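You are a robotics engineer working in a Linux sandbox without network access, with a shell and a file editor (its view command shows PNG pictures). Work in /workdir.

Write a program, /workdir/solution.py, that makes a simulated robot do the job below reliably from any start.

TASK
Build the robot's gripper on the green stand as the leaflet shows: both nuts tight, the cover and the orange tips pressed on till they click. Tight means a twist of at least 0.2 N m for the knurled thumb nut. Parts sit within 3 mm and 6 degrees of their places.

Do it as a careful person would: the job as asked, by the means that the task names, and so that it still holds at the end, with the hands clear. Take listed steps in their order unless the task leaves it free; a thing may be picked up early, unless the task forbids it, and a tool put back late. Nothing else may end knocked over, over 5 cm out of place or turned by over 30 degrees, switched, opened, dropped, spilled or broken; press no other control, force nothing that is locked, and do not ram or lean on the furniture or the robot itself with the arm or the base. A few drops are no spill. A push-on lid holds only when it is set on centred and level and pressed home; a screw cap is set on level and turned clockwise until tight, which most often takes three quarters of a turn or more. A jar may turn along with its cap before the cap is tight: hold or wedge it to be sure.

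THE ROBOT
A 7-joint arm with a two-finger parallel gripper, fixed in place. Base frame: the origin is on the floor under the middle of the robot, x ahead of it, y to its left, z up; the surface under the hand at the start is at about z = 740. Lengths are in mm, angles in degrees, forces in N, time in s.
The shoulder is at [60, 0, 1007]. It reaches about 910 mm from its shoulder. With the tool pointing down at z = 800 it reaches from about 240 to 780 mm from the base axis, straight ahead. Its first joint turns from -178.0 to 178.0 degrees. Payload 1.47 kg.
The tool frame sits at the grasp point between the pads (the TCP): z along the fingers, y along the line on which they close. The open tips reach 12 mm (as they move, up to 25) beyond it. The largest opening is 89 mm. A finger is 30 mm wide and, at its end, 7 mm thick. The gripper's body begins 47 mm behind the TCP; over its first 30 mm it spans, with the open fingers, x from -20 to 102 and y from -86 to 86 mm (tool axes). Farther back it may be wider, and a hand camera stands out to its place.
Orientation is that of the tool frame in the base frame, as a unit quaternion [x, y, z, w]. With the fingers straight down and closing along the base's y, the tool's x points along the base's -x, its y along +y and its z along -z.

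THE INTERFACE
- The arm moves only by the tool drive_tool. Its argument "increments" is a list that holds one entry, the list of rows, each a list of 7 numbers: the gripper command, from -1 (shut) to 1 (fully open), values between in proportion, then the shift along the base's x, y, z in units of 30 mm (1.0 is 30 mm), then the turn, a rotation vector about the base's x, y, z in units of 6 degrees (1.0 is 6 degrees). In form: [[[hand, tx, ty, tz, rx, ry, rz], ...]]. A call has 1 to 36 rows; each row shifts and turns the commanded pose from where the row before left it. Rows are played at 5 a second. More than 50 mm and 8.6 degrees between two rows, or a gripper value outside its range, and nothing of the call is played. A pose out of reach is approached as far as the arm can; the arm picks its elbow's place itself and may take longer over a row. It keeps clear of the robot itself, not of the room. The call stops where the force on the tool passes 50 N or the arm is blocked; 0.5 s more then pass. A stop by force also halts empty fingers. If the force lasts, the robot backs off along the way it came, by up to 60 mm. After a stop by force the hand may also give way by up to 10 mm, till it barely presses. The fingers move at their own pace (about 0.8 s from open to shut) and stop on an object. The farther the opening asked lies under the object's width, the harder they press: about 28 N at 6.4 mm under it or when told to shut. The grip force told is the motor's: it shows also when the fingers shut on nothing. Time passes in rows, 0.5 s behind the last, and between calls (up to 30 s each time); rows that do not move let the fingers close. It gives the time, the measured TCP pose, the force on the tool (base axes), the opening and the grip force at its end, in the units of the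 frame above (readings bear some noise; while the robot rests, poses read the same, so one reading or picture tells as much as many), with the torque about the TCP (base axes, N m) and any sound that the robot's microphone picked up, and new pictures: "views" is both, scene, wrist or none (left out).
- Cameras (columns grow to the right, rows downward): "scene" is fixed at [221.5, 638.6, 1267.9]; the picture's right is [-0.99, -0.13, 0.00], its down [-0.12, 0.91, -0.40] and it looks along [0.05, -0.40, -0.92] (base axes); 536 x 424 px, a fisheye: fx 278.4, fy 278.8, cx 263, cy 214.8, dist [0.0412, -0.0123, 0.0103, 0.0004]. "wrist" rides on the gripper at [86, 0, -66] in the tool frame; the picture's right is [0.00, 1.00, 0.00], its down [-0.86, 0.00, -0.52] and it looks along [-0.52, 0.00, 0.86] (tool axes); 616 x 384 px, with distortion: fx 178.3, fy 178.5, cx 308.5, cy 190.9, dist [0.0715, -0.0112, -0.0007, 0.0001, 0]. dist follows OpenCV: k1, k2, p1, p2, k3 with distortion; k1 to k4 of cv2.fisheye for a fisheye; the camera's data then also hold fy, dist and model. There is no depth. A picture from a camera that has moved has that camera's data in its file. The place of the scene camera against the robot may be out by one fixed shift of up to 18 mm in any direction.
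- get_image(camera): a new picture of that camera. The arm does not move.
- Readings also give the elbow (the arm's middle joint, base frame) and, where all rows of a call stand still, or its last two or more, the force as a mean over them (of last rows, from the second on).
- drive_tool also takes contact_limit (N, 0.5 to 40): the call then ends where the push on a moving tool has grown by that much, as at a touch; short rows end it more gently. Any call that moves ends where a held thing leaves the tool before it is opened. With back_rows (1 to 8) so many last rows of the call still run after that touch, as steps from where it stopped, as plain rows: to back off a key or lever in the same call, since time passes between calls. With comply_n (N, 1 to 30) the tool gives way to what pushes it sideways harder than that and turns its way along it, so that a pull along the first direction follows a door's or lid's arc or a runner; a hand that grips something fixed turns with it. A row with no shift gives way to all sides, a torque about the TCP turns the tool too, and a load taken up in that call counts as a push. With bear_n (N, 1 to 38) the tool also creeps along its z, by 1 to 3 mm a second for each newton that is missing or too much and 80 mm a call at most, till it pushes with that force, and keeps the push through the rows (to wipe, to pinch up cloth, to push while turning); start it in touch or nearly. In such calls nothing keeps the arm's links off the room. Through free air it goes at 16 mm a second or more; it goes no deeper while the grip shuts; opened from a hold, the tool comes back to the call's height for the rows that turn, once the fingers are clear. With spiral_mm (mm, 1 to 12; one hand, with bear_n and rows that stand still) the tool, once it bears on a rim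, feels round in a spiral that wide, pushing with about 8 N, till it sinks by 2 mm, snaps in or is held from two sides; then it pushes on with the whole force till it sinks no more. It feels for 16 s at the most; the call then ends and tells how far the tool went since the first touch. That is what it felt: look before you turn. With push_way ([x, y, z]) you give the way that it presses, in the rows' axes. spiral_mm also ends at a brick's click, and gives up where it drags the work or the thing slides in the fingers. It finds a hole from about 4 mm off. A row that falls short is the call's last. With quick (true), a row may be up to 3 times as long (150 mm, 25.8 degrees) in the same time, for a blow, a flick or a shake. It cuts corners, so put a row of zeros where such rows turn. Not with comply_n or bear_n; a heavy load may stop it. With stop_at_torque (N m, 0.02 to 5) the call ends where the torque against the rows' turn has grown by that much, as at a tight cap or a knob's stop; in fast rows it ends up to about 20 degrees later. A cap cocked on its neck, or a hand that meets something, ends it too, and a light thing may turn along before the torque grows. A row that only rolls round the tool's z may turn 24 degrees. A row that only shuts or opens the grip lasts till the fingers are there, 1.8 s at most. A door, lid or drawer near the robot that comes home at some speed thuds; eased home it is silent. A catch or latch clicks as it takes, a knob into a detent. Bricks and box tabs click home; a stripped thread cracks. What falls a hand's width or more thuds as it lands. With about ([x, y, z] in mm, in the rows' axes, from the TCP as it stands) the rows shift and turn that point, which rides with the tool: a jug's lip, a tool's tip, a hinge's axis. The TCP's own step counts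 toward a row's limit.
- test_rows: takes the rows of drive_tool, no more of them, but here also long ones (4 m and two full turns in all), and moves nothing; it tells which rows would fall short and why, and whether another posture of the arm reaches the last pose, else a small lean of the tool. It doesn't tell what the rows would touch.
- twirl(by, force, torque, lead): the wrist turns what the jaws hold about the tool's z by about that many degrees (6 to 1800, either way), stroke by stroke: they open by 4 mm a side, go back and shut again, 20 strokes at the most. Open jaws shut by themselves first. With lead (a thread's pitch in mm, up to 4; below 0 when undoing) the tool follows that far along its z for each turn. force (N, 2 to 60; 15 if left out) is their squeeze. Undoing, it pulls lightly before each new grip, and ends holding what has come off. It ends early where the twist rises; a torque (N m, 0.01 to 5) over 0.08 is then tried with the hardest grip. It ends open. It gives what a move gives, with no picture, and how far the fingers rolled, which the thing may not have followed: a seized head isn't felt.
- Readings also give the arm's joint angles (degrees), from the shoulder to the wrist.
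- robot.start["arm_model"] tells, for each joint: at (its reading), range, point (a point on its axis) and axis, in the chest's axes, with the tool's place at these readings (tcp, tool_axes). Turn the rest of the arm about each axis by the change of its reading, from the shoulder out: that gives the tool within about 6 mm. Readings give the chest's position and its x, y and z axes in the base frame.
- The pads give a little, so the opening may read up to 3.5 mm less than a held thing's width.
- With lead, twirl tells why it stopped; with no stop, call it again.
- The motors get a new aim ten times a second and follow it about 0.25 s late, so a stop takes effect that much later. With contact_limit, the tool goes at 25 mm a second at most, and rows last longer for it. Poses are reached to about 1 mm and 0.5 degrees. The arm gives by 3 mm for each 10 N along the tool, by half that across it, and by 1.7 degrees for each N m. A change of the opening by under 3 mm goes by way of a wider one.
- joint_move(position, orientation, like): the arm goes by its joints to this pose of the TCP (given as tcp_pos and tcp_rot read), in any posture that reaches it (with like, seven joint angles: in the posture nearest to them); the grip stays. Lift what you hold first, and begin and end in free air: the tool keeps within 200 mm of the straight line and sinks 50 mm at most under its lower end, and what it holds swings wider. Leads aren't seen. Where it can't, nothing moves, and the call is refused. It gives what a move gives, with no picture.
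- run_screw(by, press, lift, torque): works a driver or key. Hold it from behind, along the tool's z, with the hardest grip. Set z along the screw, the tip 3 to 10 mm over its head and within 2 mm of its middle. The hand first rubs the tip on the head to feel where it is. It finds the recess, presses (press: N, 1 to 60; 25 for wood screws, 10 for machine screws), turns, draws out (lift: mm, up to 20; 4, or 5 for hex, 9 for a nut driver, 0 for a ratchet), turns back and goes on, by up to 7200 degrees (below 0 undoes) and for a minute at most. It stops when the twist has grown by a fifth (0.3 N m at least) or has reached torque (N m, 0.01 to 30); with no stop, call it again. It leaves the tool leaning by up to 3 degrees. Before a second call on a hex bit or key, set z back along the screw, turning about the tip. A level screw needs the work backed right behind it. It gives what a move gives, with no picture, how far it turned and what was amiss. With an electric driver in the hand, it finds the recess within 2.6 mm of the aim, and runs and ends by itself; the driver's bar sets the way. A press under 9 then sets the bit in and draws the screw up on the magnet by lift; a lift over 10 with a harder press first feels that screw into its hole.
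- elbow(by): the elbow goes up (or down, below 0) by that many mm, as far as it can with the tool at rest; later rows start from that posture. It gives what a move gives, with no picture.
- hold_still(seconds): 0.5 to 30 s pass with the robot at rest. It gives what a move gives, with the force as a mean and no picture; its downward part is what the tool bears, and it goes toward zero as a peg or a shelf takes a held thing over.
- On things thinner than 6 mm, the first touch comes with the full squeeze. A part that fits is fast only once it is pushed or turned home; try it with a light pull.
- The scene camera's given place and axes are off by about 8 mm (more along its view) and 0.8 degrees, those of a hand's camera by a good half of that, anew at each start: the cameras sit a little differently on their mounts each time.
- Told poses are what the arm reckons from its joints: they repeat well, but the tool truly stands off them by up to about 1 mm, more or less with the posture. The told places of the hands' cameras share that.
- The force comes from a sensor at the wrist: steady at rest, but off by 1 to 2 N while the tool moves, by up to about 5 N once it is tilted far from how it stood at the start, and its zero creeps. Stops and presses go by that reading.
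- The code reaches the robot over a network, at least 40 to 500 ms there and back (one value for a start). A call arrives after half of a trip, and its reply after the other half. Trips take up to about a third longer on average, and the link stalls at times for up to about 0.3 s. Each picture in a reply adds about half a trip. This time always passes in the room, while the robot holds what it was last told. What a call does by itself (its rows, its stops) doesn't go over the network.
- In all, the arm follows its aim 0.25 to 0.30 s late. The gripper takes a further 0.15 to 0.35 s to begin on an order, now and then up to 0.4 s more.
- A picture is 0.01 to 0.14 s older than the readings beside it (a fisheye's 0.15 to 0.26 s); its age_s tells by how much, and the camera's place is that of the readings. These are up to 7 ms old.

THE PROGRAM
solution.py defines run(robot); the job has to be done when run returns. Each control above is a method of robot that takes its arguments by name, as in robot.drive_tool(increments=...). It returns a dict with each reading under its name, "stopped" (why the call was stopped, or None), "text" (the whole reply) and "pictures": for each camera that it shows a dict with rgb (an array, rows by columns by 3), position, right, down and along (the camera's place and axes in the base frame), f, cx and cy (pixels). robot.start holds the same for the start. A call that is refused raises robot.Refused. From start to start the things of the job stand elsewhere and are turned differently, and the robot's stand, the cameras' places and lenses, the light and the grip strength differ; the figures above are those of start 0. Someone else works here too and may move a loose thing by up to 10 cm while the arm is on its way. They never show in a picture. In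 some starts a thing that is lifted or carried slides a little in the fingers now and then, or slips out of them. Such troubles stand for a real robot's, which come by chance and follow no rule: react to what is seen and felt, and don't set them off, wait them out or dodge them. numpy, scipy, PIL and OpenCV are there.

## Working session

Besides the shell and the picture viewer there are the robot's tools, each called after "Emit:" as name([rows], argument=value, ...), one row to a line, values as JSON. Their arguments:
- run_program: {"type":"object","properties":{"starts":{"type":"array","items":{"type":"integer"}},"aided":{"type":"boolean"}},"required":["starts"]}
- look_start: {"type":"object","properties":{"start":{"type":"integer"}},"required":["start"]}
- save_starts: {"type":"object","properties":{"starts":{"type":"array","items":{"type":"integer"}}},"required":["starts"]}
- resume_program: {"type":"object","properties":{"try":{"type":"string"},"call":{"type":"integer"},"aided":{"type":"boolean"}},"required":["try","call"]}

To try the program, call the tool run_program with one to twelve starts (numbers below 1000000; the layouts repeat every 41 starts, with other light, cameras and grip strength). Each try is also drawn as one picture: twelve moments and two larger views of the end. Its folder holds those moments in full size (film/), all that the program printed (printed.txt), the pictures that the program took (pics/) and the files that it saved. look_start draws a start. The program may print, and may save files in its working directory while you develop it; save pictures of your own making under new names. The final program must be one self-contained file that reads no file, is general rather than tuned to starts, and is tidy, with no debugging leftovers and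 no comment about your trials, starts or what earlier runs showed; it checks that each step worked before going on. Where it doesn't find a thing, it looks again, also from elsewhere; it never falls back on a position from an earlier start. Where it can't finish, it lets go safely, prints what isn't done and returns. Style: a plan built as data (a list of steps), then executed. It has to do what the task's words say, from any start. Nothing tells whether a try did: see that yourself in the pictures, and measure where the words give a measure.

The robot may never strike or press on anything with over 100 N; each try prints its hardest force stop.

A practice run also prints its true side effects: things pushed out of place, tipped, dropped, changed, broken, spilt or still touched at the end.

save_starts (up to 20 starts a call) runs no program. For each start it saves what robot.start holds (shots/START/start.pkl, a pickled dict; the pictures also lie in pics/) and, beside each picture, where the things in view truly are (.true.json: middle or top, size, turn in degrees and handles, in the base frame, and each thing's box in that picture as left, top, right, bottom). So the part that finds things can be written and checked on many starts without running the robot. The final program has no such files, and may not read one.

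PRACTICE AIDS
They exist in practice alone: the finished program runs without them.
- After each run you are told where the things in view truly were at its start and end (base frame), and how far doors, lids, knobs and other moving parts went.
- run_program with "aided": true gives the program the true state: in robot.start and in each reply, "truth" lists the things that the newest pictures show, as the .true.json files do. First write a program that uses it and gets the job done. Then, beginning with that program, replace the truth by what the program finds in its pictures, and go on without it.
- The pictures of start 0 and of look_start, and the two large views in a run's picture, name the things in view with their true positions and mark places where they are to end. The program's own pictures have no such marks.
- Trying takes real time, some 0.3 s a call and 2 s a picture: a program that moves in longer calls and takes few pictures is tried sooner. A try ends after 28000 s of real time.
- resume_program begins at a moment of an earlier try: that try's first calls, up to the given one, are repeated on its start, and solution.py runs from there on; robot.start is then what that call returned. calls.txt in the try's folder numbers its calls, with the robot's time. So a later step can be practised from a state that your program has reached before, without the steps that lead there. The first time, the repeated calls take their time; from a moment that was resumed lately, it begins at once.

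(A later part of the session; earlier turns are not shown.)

Emit:
run_program(starts=[169,172,174,181,183,185], aided=true)

```text
start 169: the program ran to its end; ended at 908 s after 424 calls; force stops 0; side effects: none; picture: runs/027_start169/film.png
truly, at the start (base frame, mm): brass centring ring middle [286.0, 537.0, 754.0], turned 109.0 degrees; steel dowel pin middle [151.0, 557.0, 762.0], turned 26.0 degrees; steel dowel pin middle [172.0, 514.0, 762.0], turned 26.0 degrees; black gripper housing middle [100.0, 422.0, 764.0], turned -23.0 degrees; brass pinion middle [475.0, 284.0, 747.0], turned 109.0 degrees; toothed steel jaw middle [238.0, 297.0, 762.0], turned -70.0 degrees; aluminium gripper finger middle [426.0, 219.0, 771.0], turned 54.0 degrees; toothed steel jaw middle [360.0, 274.0, 762.0], turned 100.0 degrees; aluminium gripper finger middle [651.0, 203.0, 771.0], turned -42.0 degrees; blue gripper cover middle [527.0, 207.0, 756.0], turned -45.0 degrees; knurled thumb nut middle [241.0, 422.0, 758.0], turned -6.0 degrees; orange grip tip middle [518.0, 344.0, 751.0], turned 97.0 degrees; knurled thumb nut middle [205.0, 710.0, 758.0], turned -77.0 degrees; orange grip tip middle [461.0, 58.0, 751.0], turned 108.0 degrees; gripper leaflet middle [572.0, 511.0, 873.0], turned -48.0 degrees; dowel block middle [162.0, 535.0, 748.0], turned -64.0 degrees
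truly, at the end (base frame, mm): black gripper housing middle [367.0, 394.0, 794.0], turned -45.0 degrees; toothed steel jaw middle [379.0, 382.0, 818.0], turned 135.0 degrees; aluminium gripper finger middle [426.0, 219.0, 771.0], turned 54.0 degrees; toothed steel jaw middle [355.0, 406.0, 818.0], turned -45.0 degrees; aluminium gripper finger middle [651.0, 203.0, 771.0], turned -42.0 degrees; blue gripper cover middle [367.0, 394.0, 814.0], turned 135.0 degrees; knurled thumb nut middle [241.0, 422.0, 758.0], turned -6.0 degrees; orange grip tip middle [518.0, 344.0, 751.0], turned 97.0 degrees; orange grip tip middle [461.0, 58.0, 751.0], turned 108.0 degrees; dowel block middle [162.0, 535.0, 748.0], turned -64.0 degrees; cover rest middle [527.0, 207.0, 746.0], turned -45.0 degrees; gripper leaflet middle [572.0, 511.0, 873.0], turned -48.0 degrees
Setback: the dowel pin slipped out of the fingers.
Setback: the cover does not click, so it has to be turned over.
The gripper is built.

start 172: the program ran to its end; ended at 907 s after 463 calls; force stops 0; side effects: none; picture: runs/027_start172/film.png
truly, at the start (base frame, mm): brass centring ring middle [704.0, 201.0, 754.0], turned -120.0 degrees; steel dowel pin middle [604.0, 351.0, 762.0], turned -1.0 degrees; steel dowel pin middle [604.0, 303.0, 762.0], turned -1.0 degrees; black gripper housing middle [468.0, 326.0, 764.0], turned -101.0 degrees; brass pinion middle [600.0, 208.0, 747.0], turned -134.0 degrees; toothed steel jaw middle [552.0, 4.0, 762.0], turned 163.0 degrees; aluminium gripper finger middle [697.0, -143.0, 771.0], turned -171.0 degrees; toothed steel jaw middle [448.0, -300.0, 762.0], turned -55.0 degrees; aluminium gripper finger middle [443.0, 94.0,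 771.0], turned -122.0 degrees; blue gripper cover middle [487.0, -105.0, 756.0], turned -112.0 degrees; knurled thumb nut middle [542.0, 188.0, 758.0], turned -84.0 degrees; orange grip tip middle [581.0, -68.0, 751.0], turned -105.0 degrees; knurled thumb nut middle [706.0, 391.0, 758.0], turned 57.0 degrees; orange grip tip middle [480.0, -215.0, 751.0], turned 3.0 degrees; cover rest middle [487.0, -105.0, 746.0], turned -112.0 degrees; dowel block middle [604.0, 327.0, 748.0], turned -91.0 degrees
truly, at the end (base frame, mm): black gripper housing middle [639.0, 70.0, 794.0], turned -90.0 degrees; toothed steel jaw middle [639.0, 85.0, 818.0], turned -90.0 degrees; aluminium gripper finger middle [697.0, -143.0, 771.0], turned -171.0 degrees; toothed steel jaw middle [639.0, 53.0, 818.0], turned 90.0 degrees; aluminium gripper finger middle [443.0, 94.0, 771.0], turned -122.0 degrees; blue gripper cover middle [639.0, 70.0, 814.0], turned -90.0 degrees; knurled thumb nut middle [542.0, 188.0, 758.0], turned -84.0 degrees; orange grip tip middle [581.0, -68.0, 751.0], turned -105.0 degrees; knurled thumb nut middle [706.0, 391.0, 758.0], turned 57.0 degrees; orange grip tip middle [480.0, -215.0, 751.0], turned 3.0 degrees; cover rest middle [487.0, -105.0, 746.0], turned -112.0 degrees; dowel block middle [604.0, 327.0, 748.0], turned -91.0 degrees; gripper leaflet middle [883.0, 181.0, 873.0], turned -89.0 degrees
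Setback: the cover does not click, so it has to be turned over.
Setback: the cover slipped out of the fingers.
Setback: the cover does not click, so it has to be turned over.
The gripper is built.

start 174: the program ran to its end; ended at 588 s after 344 calls; force stops 1, the hardest at 50 N; side effects: none; picture: runs/027_start174/film.png
truly, at the start (base frame, mm): brass centring ring middle [440.0, 567.0, 754.0], turned -166.0 degrees; steel dowel pin middle [244.0, 604.0, 762.0], turned 18.0 degrees; steel dowel pin middle [258.0, 558.0, 762.0], turned 18.0 degrees; black gripper housing middle [198.0, 481.0, 764.0], turned 139.0 degrees; brass pinion middle [590.0, 300.0, 747.0], turned -108.0 degrees; toothed steel jaw middle [369.0, 371.0, 762.0], turned -120.0 degrees; aluminium gripper finger middle [639.0, 405.0, 771.0], turned 37.0 degrees; toothed steel jaw middle [415.0, 259.0, 762.0], turned -40.0 degrees; aluminium gripper finger middle [535.0, 512.0, 771.0], turned 115.0 degrees; blue gripper cover middle [666.0, 206.0, 756.0], turned -47.0 degrees; knurled thumb nut middle [349.0, 503.0, 758.0], turned -101.0 degrees; orange grip tip middle [709.0, 116.0, 751.0], turned -37.0 degrees; knurled thumb nut middle [377.0, 661.0, 758.0], turned 67.0 degrees; orange grip tip middle [489.0, 290.0, 751.0], turned 64.0 degrees; dowel block middle [251.0, 581.0, 748.0], turned -72.0 degrees
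truly, at the end (base frame, mm): black gripper housing middle [473.0, 430.0, 794.0], turned 135.0 degrees; toothed steel jaw middle [461.0, 441.0, 818.0], turned -45.0 degrees; aluminium gripper finger middle [639.0, 405.0, 771.0], turned 37.0 degrees; toothed steel jaw middle [485.0, 417.0, 818.0], turned 135.0 degrees; blue gripper cover middle [473.0, 430.0, 814.0], turned 135.0 degrees; knurled thumb nut middle [349.0, 503.0, 758.0], turned -101.0 degrees; orange grip tip middle [709.0, 116.0, 751.0], turned -37.0 degrees; orange grip tip middle [489.0, 290.0, 751.0], turned 64.0 degrees; dowel block middle [251.0, 581.0, 748.0], turned -72.0 degrees; gripper leaflet middle [637.0, 601.0, 873.0], turned -43.0 degrees; cover rest middle [666.0, 206.0, 746.0], turned -47.0 degrees
Setback: the cover does not click, so it has to be turned over.
The gripper is built.

start 181: the program ran to its end; ended at 478 s after 270 calls; force stops 0; side effects: none; picture: runs/027_start181/film.png
truly, at the start (base frame, mm): brass centring ring middle [314.0, 531.0, 754.0], turned -60.0 degrees; steel dowel pin middle [182.0, 597.0, 762.0], turned 50.0 degrees; steel dowel pin middle [219.0, 567.0, 762.0], turned 50.0 degrees; black gripper housing middle [135.0, 464.0, 764.0], turned -47.0 degrees; brass pinion middle [418.0, 469.0, 747.0], turned -105.0 degrees; toothed steel jaw middle [333.0, 282.0, 762.0], turned 40.0 degrees; aluminium gripper finger middle [390.0, 93.0, 771.0], turned 7.0 degrees; toothed steel jaw middle [390.0, 200.0, 762.0], turned 179.0 degrees; aluminium gripper finger middle [221.0, 235.0, 771.0], turned 157.0 degrees; blue gripper cover middle [491.0, 86.0, 756.0], turned -41.0 degrees; knurled thumb nut middle [69.0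, 610.0, 758.0], turned -137.0 degrees; orange grip tip middle [511.0, 377.0, 751.0], turned -144.0 degrees; knurled thumb nut middle [229.0, 325.0, 758.0], turned 66.0 degrees; orange grip tip middle [619.0, 226.0, 751.0], turned 14.0 degrees; dowel block middle [200.0, 582.0, 748.0], turned -40.0 degrees
truly, at the end (base frame, mm): black gripper housing middle [403.0, 360.0, 794.0], turned -45.0 degrees; toothed steel jaw middle [391.0, 372.0, 818.0], turned -45.0 degrees; aluminium gripper finger middle [390.0, 93.0, 771.0], turned 7.0 degrees; toothed steel jaw middle [415.0, 347.0, 818.0], turned 135.0 degrees; aluminium gripper finger middle [221.0, 235.0, 771.0], turned 157.0 degrees; blue gripper cover middle [403.0, 360.0, 814.0], turned 135.0 degrees; knurled thumb nut middle [69.0, 610.0, 758.0], turned -137.0 degrees; orange grip tip middle [511.0, 377.0, 751.0], turned -144.0 degrees; knurled thumb nut middle [229.0, 325.0, 758.0], turned 66.0 degrees; orange grip tip middle [619.0, 226.0, 751.0], turned 14.0 degrees; cover rest middle [507.0, 70.0, 746.0], turned -32.0 degrees; gripper leaflet middle [582.0, 518.0, 873.0], turned -47.0 degrees; dowel block middle [200.0, 582.0, 748.0], turned -40.0 degrees
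The gripper is built.

start 183: the program ran to its end; ended at 759 s after 411 calls; force stops 0; side effects: none; picture: runs/027_start183/film.png
truly, at the start (base frame, mm): brass centring ring middle [344.0, -72.0, 754.0], turned 98.0 degrees; steel dowel pin middle [450.0, 285.0, 762.0], turned -2.0 degrees; steel dowel pin middle [449.0, 237.0, 762.0], turned -2.0 degrees; black gripper housing middle [360.0, 180.0, 764.0], turned -103.0 degrees; brass pinion middle [269.0, -74.0, 747.0], turned -158.0 degrees; toothed steel jaw middle [358.0, 1.0, 762.0], turned 19.0 degrees; aluminium gripper finger middle [408.0, -106.0, 771.0], turned -111.0 degrees; toothed steel jaw middle [317.0, -372.0, 762.0], turned -99.0 degrees; aluminium gripper finger middle [576.0, -222.0, 771.0], turned -60.0 degrees; blue gripper cover middle [382.0, -240.0, 756.0], turned -57.0 degrees; knurled thumb nut middle [442.0, 162.0, 758.0], turned 141.0 degrees; orange grip tip middle [547.0, -419.0, 751.0], turned 10.0 degrees; knurled thumb nut middle [591.0, 147.0, 758.0], turned 64.0 degrees; orange grip tip middle [584.0, -43.0, 751.0], turned -45.0 degrees; dowel block middle [450.0, 261.0, 748.0], turned -92.0 degrees
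truly, at the end (base frame, mm): black gripper housing middle [490.0, -31.0, 794.0], turned 90.0 degrees; toothed steel jaw middle [490.0, -13.0, 818.0], turned -90.0 degrees; aluminium gripper finger middle [408.0, -106.0, 771.0], turned -111.0 degrees; toothed steel jaw middle [490.0, -48.0, 818.0], turned 90.0 degrees; aluminium gripper finger middle [576.0, -222.0, 771.0], turned -60.0 degrees; blue gripper cover middle [490.0, -31.0, 814.0], turned -90.0 degrees; knurled thumb nut middle [442.0, 162.0, 758.0], turned 141.0 degrees; orange grip tip middle [547.0, -419.0, 751.0], turned 10.0 degrees; knurled thumb nut middle [591.0, 147.0, 758.0], turned 64.0 degrees; orange grip tip middle [584.0, -43.0, 751.0], turned -45.0 degrees; cover rest middle [382.0, -240.0, 746.0], turned -57.0 degrees; dowel block middle [450.0, 260.0, 748.0], turned -92.0 degrees; gripper leaflet middle [733.0, -31.0, 873.0], turned -90.0 degrees
Setback: the cover has slid in the fingers.
Setback: the cover slipped out of the fingers.
Setback: the cover does not click, so it has to be turned over.
The gripper is built.

start 185: the program ran to its end; ended at 683 s after 332 calls; force stops 0; side effects: none; picture: runs/027_start185/film.png
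truly, at the start (base frame, mm): brass centring ring middle [419.0, 597.0, 754.0], turned -161.0 degrees; black gripper housing middle [89.0, 609.0, 764.0], turned -32.0 degrees; brass pinion middle [238.0, 419.0, 747.0], turned 49.0 degrees; toothed steel jaw middle [266.0, 663.0, 762.0], turned 132.0 degrees; aluminium gripper finger middle [525.0, 169.0, 771.0], turned 99.0 degrees; toothed steel jaw middle [307.0, 355.0, 762.0], turned 39.0 degrees; aluminium gripper finger middle [675.0, 375.0, 771.0], turned 155.0 degrees; blue gripper cover middle [487.0, 284.0, 756.0], turned -27.0 degrees; orange grip tip middle [579.0, 471.0, 751.0], turned 19.0 degrees; knurled thumb nut middle [251.0, 570.0, 758.0], turned -134.0 degrees; orange grip tip middle [389.0, 410.0, 751.0], turned 106.0 degrees; cover rest middle [487.0, 284.0, 746.0], turned -27.0 degrees; bare collet chuck middle [665.0, 196.0, 789.0], turned -52.0 degrees
truly, at the end (base frame, mm): black gripper housing middle [368.0, 537.0, 794.0], turned -45.0 degrees; toothed steel jaw middle [357.0, 549.0, 818.0], turned -45.0 degrees; aluminium gripper finger middle [525.0, 169.0, 771.0], turned 99.0 degrees; toothed steel jaw middle [380.0, 525.0, 818.0], turned 135.0 degrees; aluminium gripper finger middle [675.0, 375.0, 771.0], turned 155.0 degrees; blue gripper cover middle [368.0, 537.0, 814.0], turned 135.0 degrees; orange grip tip middle [579.0, 471.0, 751.0], turned 19.0 degrees; knurled thumb nut middle [251.0, 570.0, 758.0], turned -134.0 degrees; orange grip tip middle [389.0, 410.0, 751.0], turned 106.0 degrees; cover rest middle [487.0, 284.0, 746.0], turned -27.0 degrees; dowel block middle [158.0, 708.0, 748.0], turned -77.0 degrees; gripper leaflet middle [533.0, 707.0, 873.0],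 turned -45.0 degrees
Setback: the cover does not click, so it has to be turned over.
The gripper is built.
```

```bash
cd /workdir; ls; ls runs | tail -8; for s in 169 172 174 181 183 185; do echo "== $s"; grep -n "snap\|placed cover\|turn_over\|force stop" runs/027_start$s/log.txt | tail -8 | cut -c1-220; done
```

```text
bak
dev
pics
runs
shots
solution.py
start0
tmp
026_start191
026_start192
027_start169
027_start172
027_start174
027_start181
027_start183
027_start185
== 169
498:407 878.0 drive 19 {'contact_limit': 4.0} [1.1, 0.6, 93.4] y179.8 t0.0 F [1.8, 1.5, -0.6] w 56.1 j13,-5,-79 heard: snap | stopped in row 19: the force on the tool changed by as much as was asked; the commanded pose n
515:## placed cover TRUTH d[0.3, -0.4, 0.0] yaw0.0 tilt0
== 172
561:444 877.3 drive 19 {'contact_limit': 4.0} [5.6, 0.6, 93.2] y179.9 t0.2 F [1.5, 0.2, -1.8] w 56.0 j14,-9,-77 heard: snap | stopped in row 19: the force on the tool changed by as much as was asked; the commanded pose n
580:## placed cover TRUTH d[-0.7, 0.5, 0.0] yaw0.1 tilt0
== 174
405:309 536.3 drive 19 {'contact_limit': 4.0} [0.7, 0.3, 93.1] y179.8 t0.1 F [2.6, 1.4, -1.4] w 56.0 j-16,11,-95 heard: snap | stopped in row 19: the force on the tool changed by as much as was asked; the commanded pose 
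422:## placed cover TRUTH d[-1.1, -0.1, 0.0] yaw0.1 tilt0
== 181
329:254 452.0 drive 12 {'bear_n': 15} [1.1, 0.2, 93.6] y-179.9 t0.1 F [-2.8, -7.4, 14.1] w 55.9 j-10,3,-91 heard: snap
344:## placed cover TRUTH d[-0.0, 0.0, 0.0] yaw0.0 tilt0
== 183
481:392 731.9 drive 12 {'bear_n': 15} [0.2, 0.0, 93.0] y0.1 t0.2 F [-8.2, -1.7, 13.9] w 56.0 j-1,0,85 heard: snap
499:## placed cover TRUTH d[0.3, -0.8, 0.0] yaw0.0 tilt0
== 185
410:316 654.6 drive 19 {'contact_limit': 4.0} [-0.2, -0.2, 93.3] y179.8 t0.1 F [-0.3, -0.5, -1.3] w 55.9 j2,-1,-73 heard: snap | stopped in row 19: the force on the tool changed by as much as was asked; the commanded pos
426:## placed cover TRUTH d[0.5, 0.2, 0.0] yaw-0.1 tilt0
```

```bash
cd /workdir; cat dev/i_job.py
```

```text
from h_grasp import *
# ---------------------------------------------------------------- the job

TOUCH = 4.0         # N: a push of this much ends a gentle move
ABOVE_PARTS = 72    # mm over the bench: the empty hand passes over every loose part
STAND_OFF = 14      # mm over its goal at which a load is looked at and brought into line
NEAR = 4.5          # mm: a part that a picture shows this close to its place is in it
WORK_AREA = 520     # mm round the stand, within which parts are looked for
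PITCH = 1.25        # mm, of the thumb nuts' thread

# A search, round by round: the camera's distance from the spot (None for the whole bench) and its height,
# the radius that is searched, and the grade that ends it.
SEARCH = ((90, 170, 170, CLEAR), (130, 210, 260, CLEAR), (None, None, 900, CLEAR), (70, 150, 900, SURE))


class Setback(Exception):
    """Something went otherwise than planned; the step can be tried again."""


class Stuck(Exception):
    """The job cannot be finished."""


class Job:
    def __init__(self, robot):
        self.robot = robot
        self.arm = Arm(robot)
        self.bench = self.planner = None
        self.load = None            # the part in the hand
        self.held = None            # its pose in the tool frame
        self.width = 0              # its width between the pads
        self.rolled = 0             # degrees by which the present nut has been turned down its stud
        self.checks_due = 0         # how many more times the jaws may be looked at and slid
        self.clicked = set()        # steps whose parts have been heard to click
        self.missing = []           # kinds of parts that have to be looked for, each with its last known place

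    # ------------------------------------------------------------ getting about

    def travel(self, goal, opening=None):
        arm = self.arm
        points, floor = hand_points(round(max(arm.opening, opening or 0))), ABOVE_PARTS
        if self.load:
            load = carried(self.held, part_points(self.load.kind))
            points, floor = np.vstack([points, load, load + 10 * UP]), 14
        else:
            arm.untwist(self.bench.frame)
            lift = self.planner.headroom(arm.tool, points, floor)
            if 3 < lift < np.inf:
                arm.rise(lift)
        poses = self.planner.route(goal, points, floor)
        if poses and opening:
            arm.order = opening
        arrived = poses and arm.follow(poses)
        self.check_load()
        if not arrived or norm((goal - arm.tool)[:3, 3]) > 15:
            self.planner.shunned.append(goal)
            arm.rise(15)
            arm.untwist(self.bench.frame)
            raise Setback("the hand did not get through")

    def hover_over(self, tool, top):
        """A pose raised until the fingertips are over a height and over all loose parts."""
        lowest = carried(tool, hand_points(20))[:, 2].min()
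        return raised(tool, max(TABLE + ABOVE_PARTS, top + 10) - lowest)

    def look_from(self, eyes, spins):
        views = []
        for tool in filter(lambda tool: tool is not None, map(self.planner.viewpoint, eyes, spins)):
            with suppress(Setback):
                self.travel(tool, 8)
                views.append(self.arm.look())
        return views

    def look_round(self, point, distance, height):
        spins = np.array([-120, -40, 40, 120]) * np.copysign(1, -self.arm.spin(self.arm.tool))
        centre = np.array([*point[:2], max(TABLE, point[2] - 50) + height])
        return self.look_from(centre + distance * heading(self.arm.azimuth(point) - spins), spins)

    def survey(self):
        """Pictures of the whole work area, in a round trip along its front and its back."""
        columns = np.arange(-290, 391, 170)
        eyes = [(x, 60, 240) for x in columns[::-1]] + [(x, -130, 240) for x in columns]
        return self.look_from(carried(self.bench.frame, np.roll(eyes, -2, axis=0)), [0] * len(eyes))

    # ------------------------------------------------------------ finding things

    def sight_stand(self):
        """The stand's rough pose, seen past the open or the shut fingers, or else from further round."""
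        arm = self.arm
        home, sightings = arm.tool, [find_stand(View(self.robot.start, arm.camera))]
        arm.grip(8)
        for swing in (0, 25, -25, 50, -50):
            arm.move(nudged(home, arm.shoulder, [0, 0, 0, 0, 0, swing]))
            sightings.append(find_stand(arm.look()))
            score, stand = max(sightings, key=lambda pair: pair[0])
            if score > SURE:
                return stand
        raise Stuck("the green stand is not in sight")

    def overlook(self, stand):
        """Goes above the stand; gives its pose with y pointing away from the robot, and the picture."""
        arm = self.arm
        for back in (60, 90, 120):
            outward = arm.azimuth(stand[:3, 3])
            above = stand[:3, 3] - back * heading(outward) + 280 * UP
            arm.swing(tool_pose(above, outward - 180 - np.clip(arm.joints[6], -130, 130)))
            arm.swing(tool_pose(above, outward - 180, lean_toward(outward, 15)))
            arm.raise_elbow()
            arm.untwist(stand)
            view = arm.look()
            score, seen = find_stand(view)
            if score > SURE:
                return seen @ level(yaw=180 * (seen[:3, 1] @ heading(outward) < 0)), view
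        raise Stuck("the green stand cannot be made out")

    def locate_stand(self):
        """Finds the stand, and from pictures all round it the true place of the camera."""
        arm = self.arm
        stand, overview = self.overlook(self.sight_stand())
        views = [overview]
        for spin, height in ((0, 150), (-120, 110), (-60, 150), (60, 150), (120, 110)):
            yaw = arm.azimuth(stand[:3, 3]) - 180 - spin
            if not arm.swing(tool_pose(stand[:3, 3] + height * UP + 50 * heading(yaw), yaw)):
                raise Stuck("the hand met something above the stand")
            views.append(arm.look())
        self.lay_out(stand, views)
        return views

    def lay_out(self, stand, views):
        """Sets up the model of the bench from all pictures so far."""
        stand = calibrate(STAND, stand, views)
        if support(STAND, stand, views)[0] < SURE:
            raise Stuck("the pictures do not agree on the stand's place")
        self.bench = Bench(stand)
        self.bench.map_room(views)
        self.planner = Planner(self.arm, self.bench)

    def take_stock(self):
        views = self.locate_stand() + self.survey()
        self.lay_out(self.bench.frame, views)
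        bench, centre = self.bench, self.bench.frame[:3, 3]
        kinds = (HOUSING, COVER, HOLDER, RING, PINION, TIP, CHUCK, JAW, FINGER, NUT, DOWEL)
        for grade, kind in product((CLEAR, SURE), kinds):
            area = bench.around(centre, 700 if kind is CHUCK else WORK_AREA)
            bench.search(kind, NEEDED[kind] or (4 if kind is CHUCK else 1), views, area, grade)
        if all([self.account_for(kind) for kind in NEEDED]):
            bench.backdrop = bench.blanked(views, 7)

    def account_for(self, kind):
        """Looks all over the bench for whichever parts of a kind are not known; true if all are known then."""
        for _ in range(NEEDED[kind] - len(self.bench.parts(kind))):
            self.seek(kind, self.bench.frame[:3, 3])
        return len(self.bench.parts(kind)) == NEEDED[kind]

    def seek(self, kind, point):
        """Looks for a part round a point, then round the best lead so far and over the whole bench."""
        bench, views, lead, best = self.bench, [], point, Sighting()
        seats = [bench.frame @ level(slide, 0, step.depth * share) @ step.place
                 for step in bench.pending(PLAN)[:1] if step.kind is kind
                 for share, slide in product((0, 0.5, 1), range(-6, 7, 3) if step.jaw else [0])]
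        for distance, height, radius, grade in SEARCH:
            views += self.look_round(lead, distance, height) if distance else self.survey()
            area = bench.around(point, radius) & bench.around(bench.frame[:3, 3], WORK_AREA)
            if kind is DOWEL:
                bench.follow_holder(views, area)
            found = bench.sight(kind, views, point, area, seats + bench.dowel_seats() * (kind is DOWEL))
            best = found if found.score > SURE else best
            if best.score > grade:
                bench.enter(kind, best.pose)
                return
            lead = carried(found.pose, kind.shape.middle) if found.score > FAINT else point

    def lose(self, part, point):
        """Takes a loose part off the model of the bench, to be looked for round a point."""
        if not part.step:
            self.bench.forget(part)
            self.missing.append((part.kind, point))

    def doubt(self, part, reason):
        """Gives up the belief in a part's pose; gives the setback to raise."""
        self.bench.doubted.append(part)
        self.lose(part, part.middle)
        return Setback(f"the {part.kind.name} {reason}")

    def confirm(self, part):
        """Corrects a part's pose from a new picture; gives how far it was off, or None if it does not show."""
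        seen = self.bench.relocate(part, [self.arm.look()])
        if seen.score < FAINT:
            return None
        before, part.pose = part.pose, seen.pose
        return mismatch(part.kind, before, part.pose)

    # ------------------------------------------------------------ picking up and putting down

    def check_load(self):
        """A load that is gone will have fallen a little way back, since the arm takes time to stop."""
        arm = self.arm
        if self.load and arm.opening < self.width - 6:
            part, self.load = self.load, None
            back = (arm.origin - arm.tool)[:3, 3] * [1, 1, 0]
            self.lose(part, carried(arm.tool @ self.held, part.shape.middle) + back * 70 / max(70, norm(back)))
            raise Setback(f"the {part.kind.name} slipped out of the fingers")

    def poise(self, part, height):
        """Brings the fingertips to a height over a part's top; gives the tool pose in which they would touch it."""
        found = self.planner.fingertips_on(part)
        if not found:
            raise self.doubt(part, "is where the fingertips cannot get at it")
        touching, opening = found
        self.travel(raised(touching, height), opening)
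        self.arm.align(raised(touching, height), np.zeros(3))
        return touching

    def drag_clear(self, part):
        """Draws a part into the open with the fingertips, if it is seen and felt where it should be."""
        arm = self.arm
        touching = self.poise(part, 25)
        error = self.confirm(part)
        if error is not None and error < 6:
            if not arm.sink(31, TOUCH - 1, 1.5) and abs((arm.tool - touching)[2, 3]) < 5:
                goal = level(*self.planner.way_out(part)) @ arm.tool
                arm.move(goal, 3, bear_n=6, push_way=[0, 0, -1], contact_limit=12)
            arm.rise(30, 8)

    def approach(self, part, step):
        """Chooses a grasp and hovers over the part, until a close picture agrees with the plan."""
        for _ in range(3):
            grasp = self.planner.grasp(part, step, self.bench.frame @ step.place)
            if grasp is None:
                if not part.step:
                    self.drag_clear(part)
                raise self.doubt(part, "lay where the hand could not grip it")
            twin = inverse(part.pose) @ grasp.pick.where
            self.travel(self.hover_over(grasp.pick.where @ grasp.hold.approach, part.top), grasp.pick.opening)
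            error = self.confirm(part)
            if error is None:
                raise self.doubt(part, "is not where it was")
            if error < 3:
                return grasp, twin
        raise self.doubt(part, "does not keep still")

    def take_hold(self, part, step):
        """Grips a part where it is; gives the grasp."""
        arm = self.arm
        grasp, twin = self.approach(part, step)
        hold = grasp.hold
        goal = part.pose @ twin @ hold.approach
        pinch = np.array([0, 0, tip_reach(hold.width)])
        arm.align(raised(goal, arm.tool[2, 3] - goal[2, 3]), pinch)
        arm.sink(arm.tool[2, 3] - goal[2, 3] - 2, TOUCH, 5)
        if arm.tool[2, 3] - goal[2, 3] > 4:
            self.planner.shunned.append(goal)
            self.lose(part, part.middle)
            raise Setback(f"the fingers met something on the way to the {part.kind.name}")
        if (self.confirm(part) or 0) > 3:
            raise Setback(f"the {part.kind.name} has shifted")
        goal = part.pose @ twin @ hold.approach
        arm.align(goal, pinch)
        arm.grip(0)
        arm.stay(2)
        if not -3.5 < arm.opening - hold.width < (3.5 if hold.square else 8):
            arm.grip(grasp.pick.opening)
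            raise self.doubt(part, "is not between the fingers as it should be")
        self.bench.things.remove(part)
        self.load, self.width = part, hold.width
        self.held = level(*carried(inverse(arm.tool), goal[:3, 3]) * [1, 0, 1]) @ inverse(hold.tool)
        return grasp

    def lift(self, grasp):
        part, self.rolled = self.load, 0
        free = self.arm.move(raised(self.arm.tool, 10), 5, contact_limit=12)
        self.check_load()
        if not free:
            self.let_go(grasp.pick.opening)
            raise self.doubt(part, "is held fast")

    def present(self, where):
        """Brings the load into line just above a pose, if a picture shows that it still sits as it was taken."""
        arm, kind = self.arm, self.load.kind
        goal = raised(where, STAND_OFF) @ inverse(self.held)
        self.travel(goal)
        view = arm.look()
        self.check_load()
        slipped = None if kind.mirror else slipped_pose(kind.shape, view.tool @ self.held, view)
        if slipped is not None:
            self.held = inverse(view.tool) @ slipped
            raise Setback(f"the {kind.name} has slid in the fingers")
        aligned = arm.align(goal, self.held[:3, 3])
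        self.check_load()
        if not aligned:
            self.planner.shunned.append(goal)
            raise Setback(f"the {kind.name} could not be brought into line")

    def gap(self, where):
        """How far the load is above a pose."""
        self.check_load()
        return (self.arm.tool @ self.held - where)[2, 3]

    def let_go(self, opening, free_push=0.0):
        """Takes the push off the load, opens and rises clear of it."""
        arm, part = self.arm, self.load
        arm.rise(np.clip((arm.push - free_push - 1) / 3.3, 0, 6))
        part.pose, self.load = arm.tool @ self.held, None
        self.bench.things.append(part)
        arm.grip(opening)
        arm.move(self.hover_over(arm.tool, part.top), 8)

    def park(self, stance):
        """Puts the load down on the bench, to be looked at and gripped anew."""
        part = self.load
        self.present(stance.where)
        free_push = self.arm.push
        self.arm.sink(self.gap(stance.where) + 6, TOUCH - 1)
        self.check_load()
        self.let_go(stance.opening, free_push)
        self.planner.worn[self.width] += 1
        self.lose(part, part.middle)

    def unload(self):
        """Parks whatever the hand holds: upright if it can, else in any way in which it will lie."""
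        if not self.load:
            return
        for rest in resting_poses(self.load.kind):
            spots = [twin for spot in self.planner.parking(self.load, [rest])
                     for twin in twins(self.load.kind, spot, 30)]
            stance = self.planner.stance(self.load, inverse(self.held), self.width, spots, LEAVING)
            if stance.opening:
                return self.park(stance)
        raise Stuck(f"there is no place to put the {self.load.kind.name} down")

    # ------------------------------------------------------------ fitting parts

    def insert(self, step, stance):
        """Lowers the load into its place, feeling for the way in if need be, and lets go; true if it is home."""
        arm, part, where = self.arm, self.load, stance.where
        enough = {"seat": 1.5, "click": 3, "screw": step.depth + 1.5}[step.fixing]
        entered = max(enough, step.depth - 4)
        bearing_down = {"bear_n": 15 if step.fixing == "click" else 8, "push_way": [0, 0, -1]}
        self.present(raised(where, step.depth))
        free_push, self.checks_due = arm.push, 5
        arm.sink(self.gap(where) + 3, TOUCH)
        if self.gap(where) > enough:
            arm.stay(12, **bearing_down)
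        if self.gap(where) > enough and arm.push < free_push + 3:
            arm.sink(self.gap(where) + 3, TOUCH)
        # Circling with a part that has already entered would lever its jaw against the cover.
        if self.gap(where) > (entered if step.jaw else enough):
            arm.stay(12, spiral_mm=4, **bearing_down)
        gap = self.gap(where)
        if gap > entered:
            arm.rise(step.depth + STAND_OFF - gap, 5)
            raise Setback(f"the {part.kind.name} did not go in")
        if step.fixing == "screw":
            return self.tighten()
        self.let_go(stance.opening, free_push)
        return gap < 1.5 and step.fixing == "seat"

    def turn_nut(self, calls, until, **options):
        """Twirls the nut between the fingers until a test holds, unwinding the wrist in between; true if it does."""
        arm, start = self.arm, self.arm.tool
        for _ in range(calls):
            self.rolled += arm.twirl(**options) * np.sign(options["by"])
            if until():
                return True
            arm.grip(self.width + 13)
            arm.swing(raised(start, (arm.tool - start)[2, 3]))
            arm.raise_elbow()
        return False

    def tighten(self):
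        """Turns the held nut until it is tight; one that binds before it has run down the stud comes off again."""
        arm, part = self.arm, self.load
        arm.stay(4, bear_n=4)
        tight = self.turn_nut(6, lambda: "torque asked for" in arm.stop, by=1800, force=15, torque=0.3, lead=PITCH)
        if tight and self.rolled < 900:
            tight = False
            if self.turn_nut(4, lambda: arm.opening < self.width + 3 and "no room" not in arm.stop,
                             by=-1800, force=30, torque=1.0, lead=-PITCH):
                arm.order = 0
                arm.rise(STAND_OFF + 8, 5)
                raise Setback("the thumb nut went on askew")
        self.let_go(self.width + 13)
        if not tight:
            self.lose(part, part.middle)
            raise Setback("the thumb nut does not get tight")
        return True

    def press(self, part, step):
        """Pushes a part home with the fingertips, and feels whether its top is then at the right height."""
        arm = self.arm
        touching, self.checks_due = self.poise(part, step.depth + 8), 5
        for force, pace in ((20, 2), (28, 1)) if step.fixing == "click" else ((10, 2),):
            arm.sink((arm.tool - touching)[2, 3] + 4 + force / 3, force, pace)
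            excess = (arm.tool - touching)[2, 3]
            if arm.clicks and excess < 2.7:
                break
        arm.rise(25, 8)
        if not -1.7 < excess < 2.7:
            raise self.doubt(part, "does not sit at the right height")
        self.travel(raised(touching, 45), 50)

    def is_in_place(self, kind, where, step, height):
        """Whether a pose lies in a step's place, or above it by up to a height; a jaw may have slid along."""
        frame = self.bench.frame
        shift = frame[:3, :3].T @ (carried(where, kind.shape.middle) - carried(frame @ step.place, kind.shape.middle))
        slide = np.clip(shift[0], -8, 8) if step.jaw else 0
        return -3 < shift[2] < height and mismatch(kind, where, frame @ level(slide, 0, shift[2]) @ step.place) < NEAR

    def secure(self, part, step, home):
        """Makes sure by sight, and where in doubt by touch, that a part that has been let go is in its place."""
        part.pose = self.bench.frame @ step.place
        seen = self.bench.inspect(part, step, self.arm.look()) if home else Sighting()
        if seen.score < FAINT:
            self.press(part, step)
            seen = self.bench.inspect(part, step, self.arm.look())
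        if self.arm.clicks:
            self.clicked.add(step)
        silent = step.fixing == "click" and step not in self.clicked
        misplaced = seen.score > SURE and not self.is_in_place(part.kind, seen.pose, step, 3)
        if misplaced or (silent and seen.score < FAINT):
            self.lose(part, part.middle)
            raise Setback(f"the {part.kind.name} does not show in its place")
        if silent and part.kind.reversible:
            self.planner.upturned = part.kind
            raise Setback(f"the {part.kind.name} does not click, so it has to be turned over")
        part.step = step

    def worst_drift(self):
        """Of the topmost parts on the jaws, the one that a picture shows farthest along from its place, and how far."""
        frame, riders = self.bench.frame, self.bench.riders()
        beside = carried(frame, np.array([0, -45, max(part.top for part in riders) - TABLE + 45]))
        self.travel(tool_pose(beside, bearing(frame[:, 0]) - 90), 8)
        view = self.arm.look()
        drifts = [self.bench.drift(part, view) for part in riders]
        for part, drift in zip(riders, drifts):
            if drift is None:
                part.step = None
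                self.lose(part, part.middle)
                raise Setback(f"the fitted {part.kind.name} does not show")
        return max(zip(riders, drifts), key=lambda pair: abs(pair[1]))

    def centre_jaws(self):
        """Slides the jaws, which nothing holds in their channel, back to their places."""
        frame = self.bench.frame
        while self.checks_due and self.bench.riders():
            self.checks_due -= 1
            part, drift = self.worst_drift()
            if abs(drift) < 1.3:
                self.checks_due = 0
                return
            part.pose = frame @ level(drift) @ part.step.place
            grasp = self.take_hold(part, part.step)
            self.arm.align(level(*-drift * frame[:3, 0]) @ self.arm.tool, np.zeros(3))
            self.let_go(grasp.pick.opening)
            part.pose = frame @ part.step.place

    def heed_pops(self):
        """A pop means that a part which had clicked has come loose, so all of them have to be pressed again."""
        if self.arm.pops:
            self.arm.pops = self.arm.clicks = 0
            for thing in self.bench.things:
                if thing.step and thing.step.fixing == "click":
                    thing.step = None

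    def turn_over(self, part, step):
        """One go at turning a flat part on its other face, or at putting it where that can be done."""
        grasp = self.take_hold(part, step)
        self.lift(grasp)
        self.checks_due = 5
        self.park(grasp.put)
        if tilt_of(grasp.put.where) > 90:
            self.planner.upturned = None

    def attempt(self, step):
        """One go at fitting a part, or at putting it where it can be gripped for that."""
        bench = self.bench
        if not self.account_for(step.kind):
            raise Stuck(f"a {step.kind.name} is not to be found")
        part = min(bench.loose(step.kind), key=lambda part: norm(part.middle - (bench.frame @ step.place)[:3, 3]))
        if part.kind is self.planner.upturned:
            return self.turn_over(part, step)
        if step.fixing != "screw" and self.is_in_place(part.kind, part.pose, step, step.depth - 4):
            return self.secure(part, step, home=False)
        on_stud = step.fixing == "screw" and self.is_in_place(part.kind, part.pose, step, step.depth + 2)
        grasp = self.take_hold(part, step)
        if on_stud:
            return self.secure(part, step, self.tighten())
        self.lift(grasp)
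        if grasp.direct:
            self.secure(part, step, self.insert(step, grasp.put))
        else:
            self.park(grasp.put)

    def carry_out(self, steps):
        """Works until all of some steps are done, clearing up after each go."""
        self.arm.clicks = self.rolled = 0
        self.planner.shunned.clear()
        self.planner.worn.clear()
        for _ in within(1000, range(24)):
            try:
                self.unload()
                while self.missing:
                    self.seek(*self.missing.pop())
                self.centre_jaws()
                self.heed_pops()
                if not self.bench.pending(steps):
                    return
                self.attempt(self.bench.pending(steps)[0])
            except (Setback, self.robot.Refused) as setback:
                print(f"Setback: {setback}.")
        if self.bench.pending(steps):
            raise Stuck(f"the {steps[-1].kind.name} could not be fitted")

    def withdraw(self):
        """Puts down what the hand still holds, and takes the hand away from the work."""
        arm = self.arm
        with suppress(Setback, Stuck):
            self.unload()
        if self.load:
            arm.sink(arm.tool[2, 3] - TABLE, TOUCH)
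            self.let_go(self.width + 10, arm.push)
        if self.bench:
            away = carried(self.bench.frame, np.array([0, -120, 260]))
            self.travel(tool_pose(away, arm.azimuth(away) - 180))


def run(robot):
    job = Job(robot)
    try:
        job.take_stock()
        for count in range(1, len(PLAN) + 1):
            job.carry_out(PLAN[:count])
        print("The gripper is built.")
    except (Stuck, robot.Refused) as trouble:
        left = job.bench.pending(PLAN) if job.bench else PLAN
        print(f"Stopped: {trouble}. Not done: {', '.join(step.kind.name for step in left)}.")
    try:
        job.withdraw()
    except (Setback, robot.Refused):
        job.arm.rise(60)
```

```bash
cd /workdir; grep -n "passed\|50 N\|force on the tool passed\|back" runs/027_start174/log.txt | cut -c1-260 | head; echo; grep -n "^##" runs/027_start174/log.txt | cut -c1-200 | tail -32; cat runs/027_start174/printed.txt | tail; cat dev/flip_test.py
```

```text
343:258 449.1 drive 14 {'contact_limit': 28} [0.6, 1.4, 102.9] y89.8 t0.1 F [-0.6, -0.7, 2.3] w 0.0 j-22,15,-8 stopped in row 11: the force on the tool passed its limit at 50 N (the readings are from after the stop); the commanded pose is now the measured one
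349:## Setback: the cover does not click, so it has to be turned over.

352:## drift jaw left 0.4 TRUE 0.7 score 0.63
353:## drift jaw right -1.2 TRUE -0.7 score 0.73
354:## grasp cover [0.0, 0.0, 74.0] y0 t0 direct False lean 61/53 to t115 w56 h0.0 p3.5 q2.8
357:## relocate cover 0.71 [-0.2, 0.8, 0.0] TRUTH d[0.3, 0.2, 0.0] yaw-0.2 tilt180
360:## relocate cover 0.73 [0.2, -0.4, 0.0] TRUTH d[-0.1, 0.3, 0.0] yaw-0.2 tilt180
368:## hand cover TRUTH d[-0.9, 0.2, 0.5] yaw0.4 tilt66 tool x [-0.4, 0.4, -0.8]
372:## gap 14.8 [0.2, 0.6]
377:## lose cover [-42.0, -198.0, 54.0]
378:## sight cover 0.0 [0.0, 0.0, 74.0] y0 t0 TRUTH d[-72.1, -169.3, -70.0] yaw-44.9 tilt0
381:## sight cover 0.78 [-71.1, -168.9, 4.0] y135 t0 TRUTH d[-1.1, -0.4, 0.0] yaw0.6 tilt0
385:## drift jaw left 0.4 TRUE 0.7 score 0.58
386:## drift jaw right -1.1 TRUE -0.7 score 0.69
387:## grasp cover [-71.1, -168.9, 4.0] y135 t0 direct True lean 0/0 to t0 w56 h0.0 p0.1 q0.4
390:## relocate cover 0.76 [-0.8, -0.1, 0.0] TRUTH d[-0.6, 0.2, 0.0] yaw0.1 tilt0
394:## relocate cover 0.65 [0.3, 0.3, 0.0] TRUTH d[-0.6, -0.1, 0.0] yaw0.1 tilt0
401:## hand cover TRUTH d[-1.3, -0.2, -0.1] yaw0.3 tilt0 tool x [-1.0, 0.0, -0.0]
404:## gap 43.0 [0.3, -0.4]
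406:## gap 0.1 [0.5, 0.3]
407:## gap 0.1 [0.5, 0.3]
408:## gap 0.1 [0.5, 0.3]
409:## gap 0.1 [0.5, 0.3]
413:## touch cover [0.0, 0.0, 102.3] y90.0 t0.0 1
421:## relocate cover 0.87 [-0.8, -0.7, 0.0] TRUTH d[-1.0, 0.9, 0.0] yaw0.4 tilt0
422:## placed cover TRUTH d[-1.1, -0.1, 0.0] yaw0.1 tilt0
425:## drift jaw left 0.2 TRUE 0.7 score 0.66
426:## drift jaw right -1.4 TRUE -0.7 score 0.69
427:## grasp jaw [15.6, 0.0, 77.8] y180 t0 direct True lean 10/10 to t0 w20 h2.0 p0.9 q0.9
430:## relocate jaw 0.6 [-1.1, -0.6, 0.0] TRUTH d[-0.1, 0.4, 0.3] yaw0.1 tilt0
434:## relocate jaw 0.74 [-0.1, -0.4, 0.0] TRUTH d[-0.3, 0.6, 0.3] yaw0.6 tilt0
446:## drift jaw left 0.4 TRUE 0.7 score 0.65
447:## drift jaw right -0.6 TRUE 0.7 score 0.69
448:## The gripper is built.
Setback: the cover does not click, so it has to be turned over.
The gripper is built.
PLAN[:] = [s for s in PLAN if s.kind is not NUT][:8]
_co = Job.carry_out
def _carry(self, steps):
    if steps[-1].kind is COVER: self.planner.upturned = COVER
    return _co(self, steps)
Job.carry_out = _carry
```

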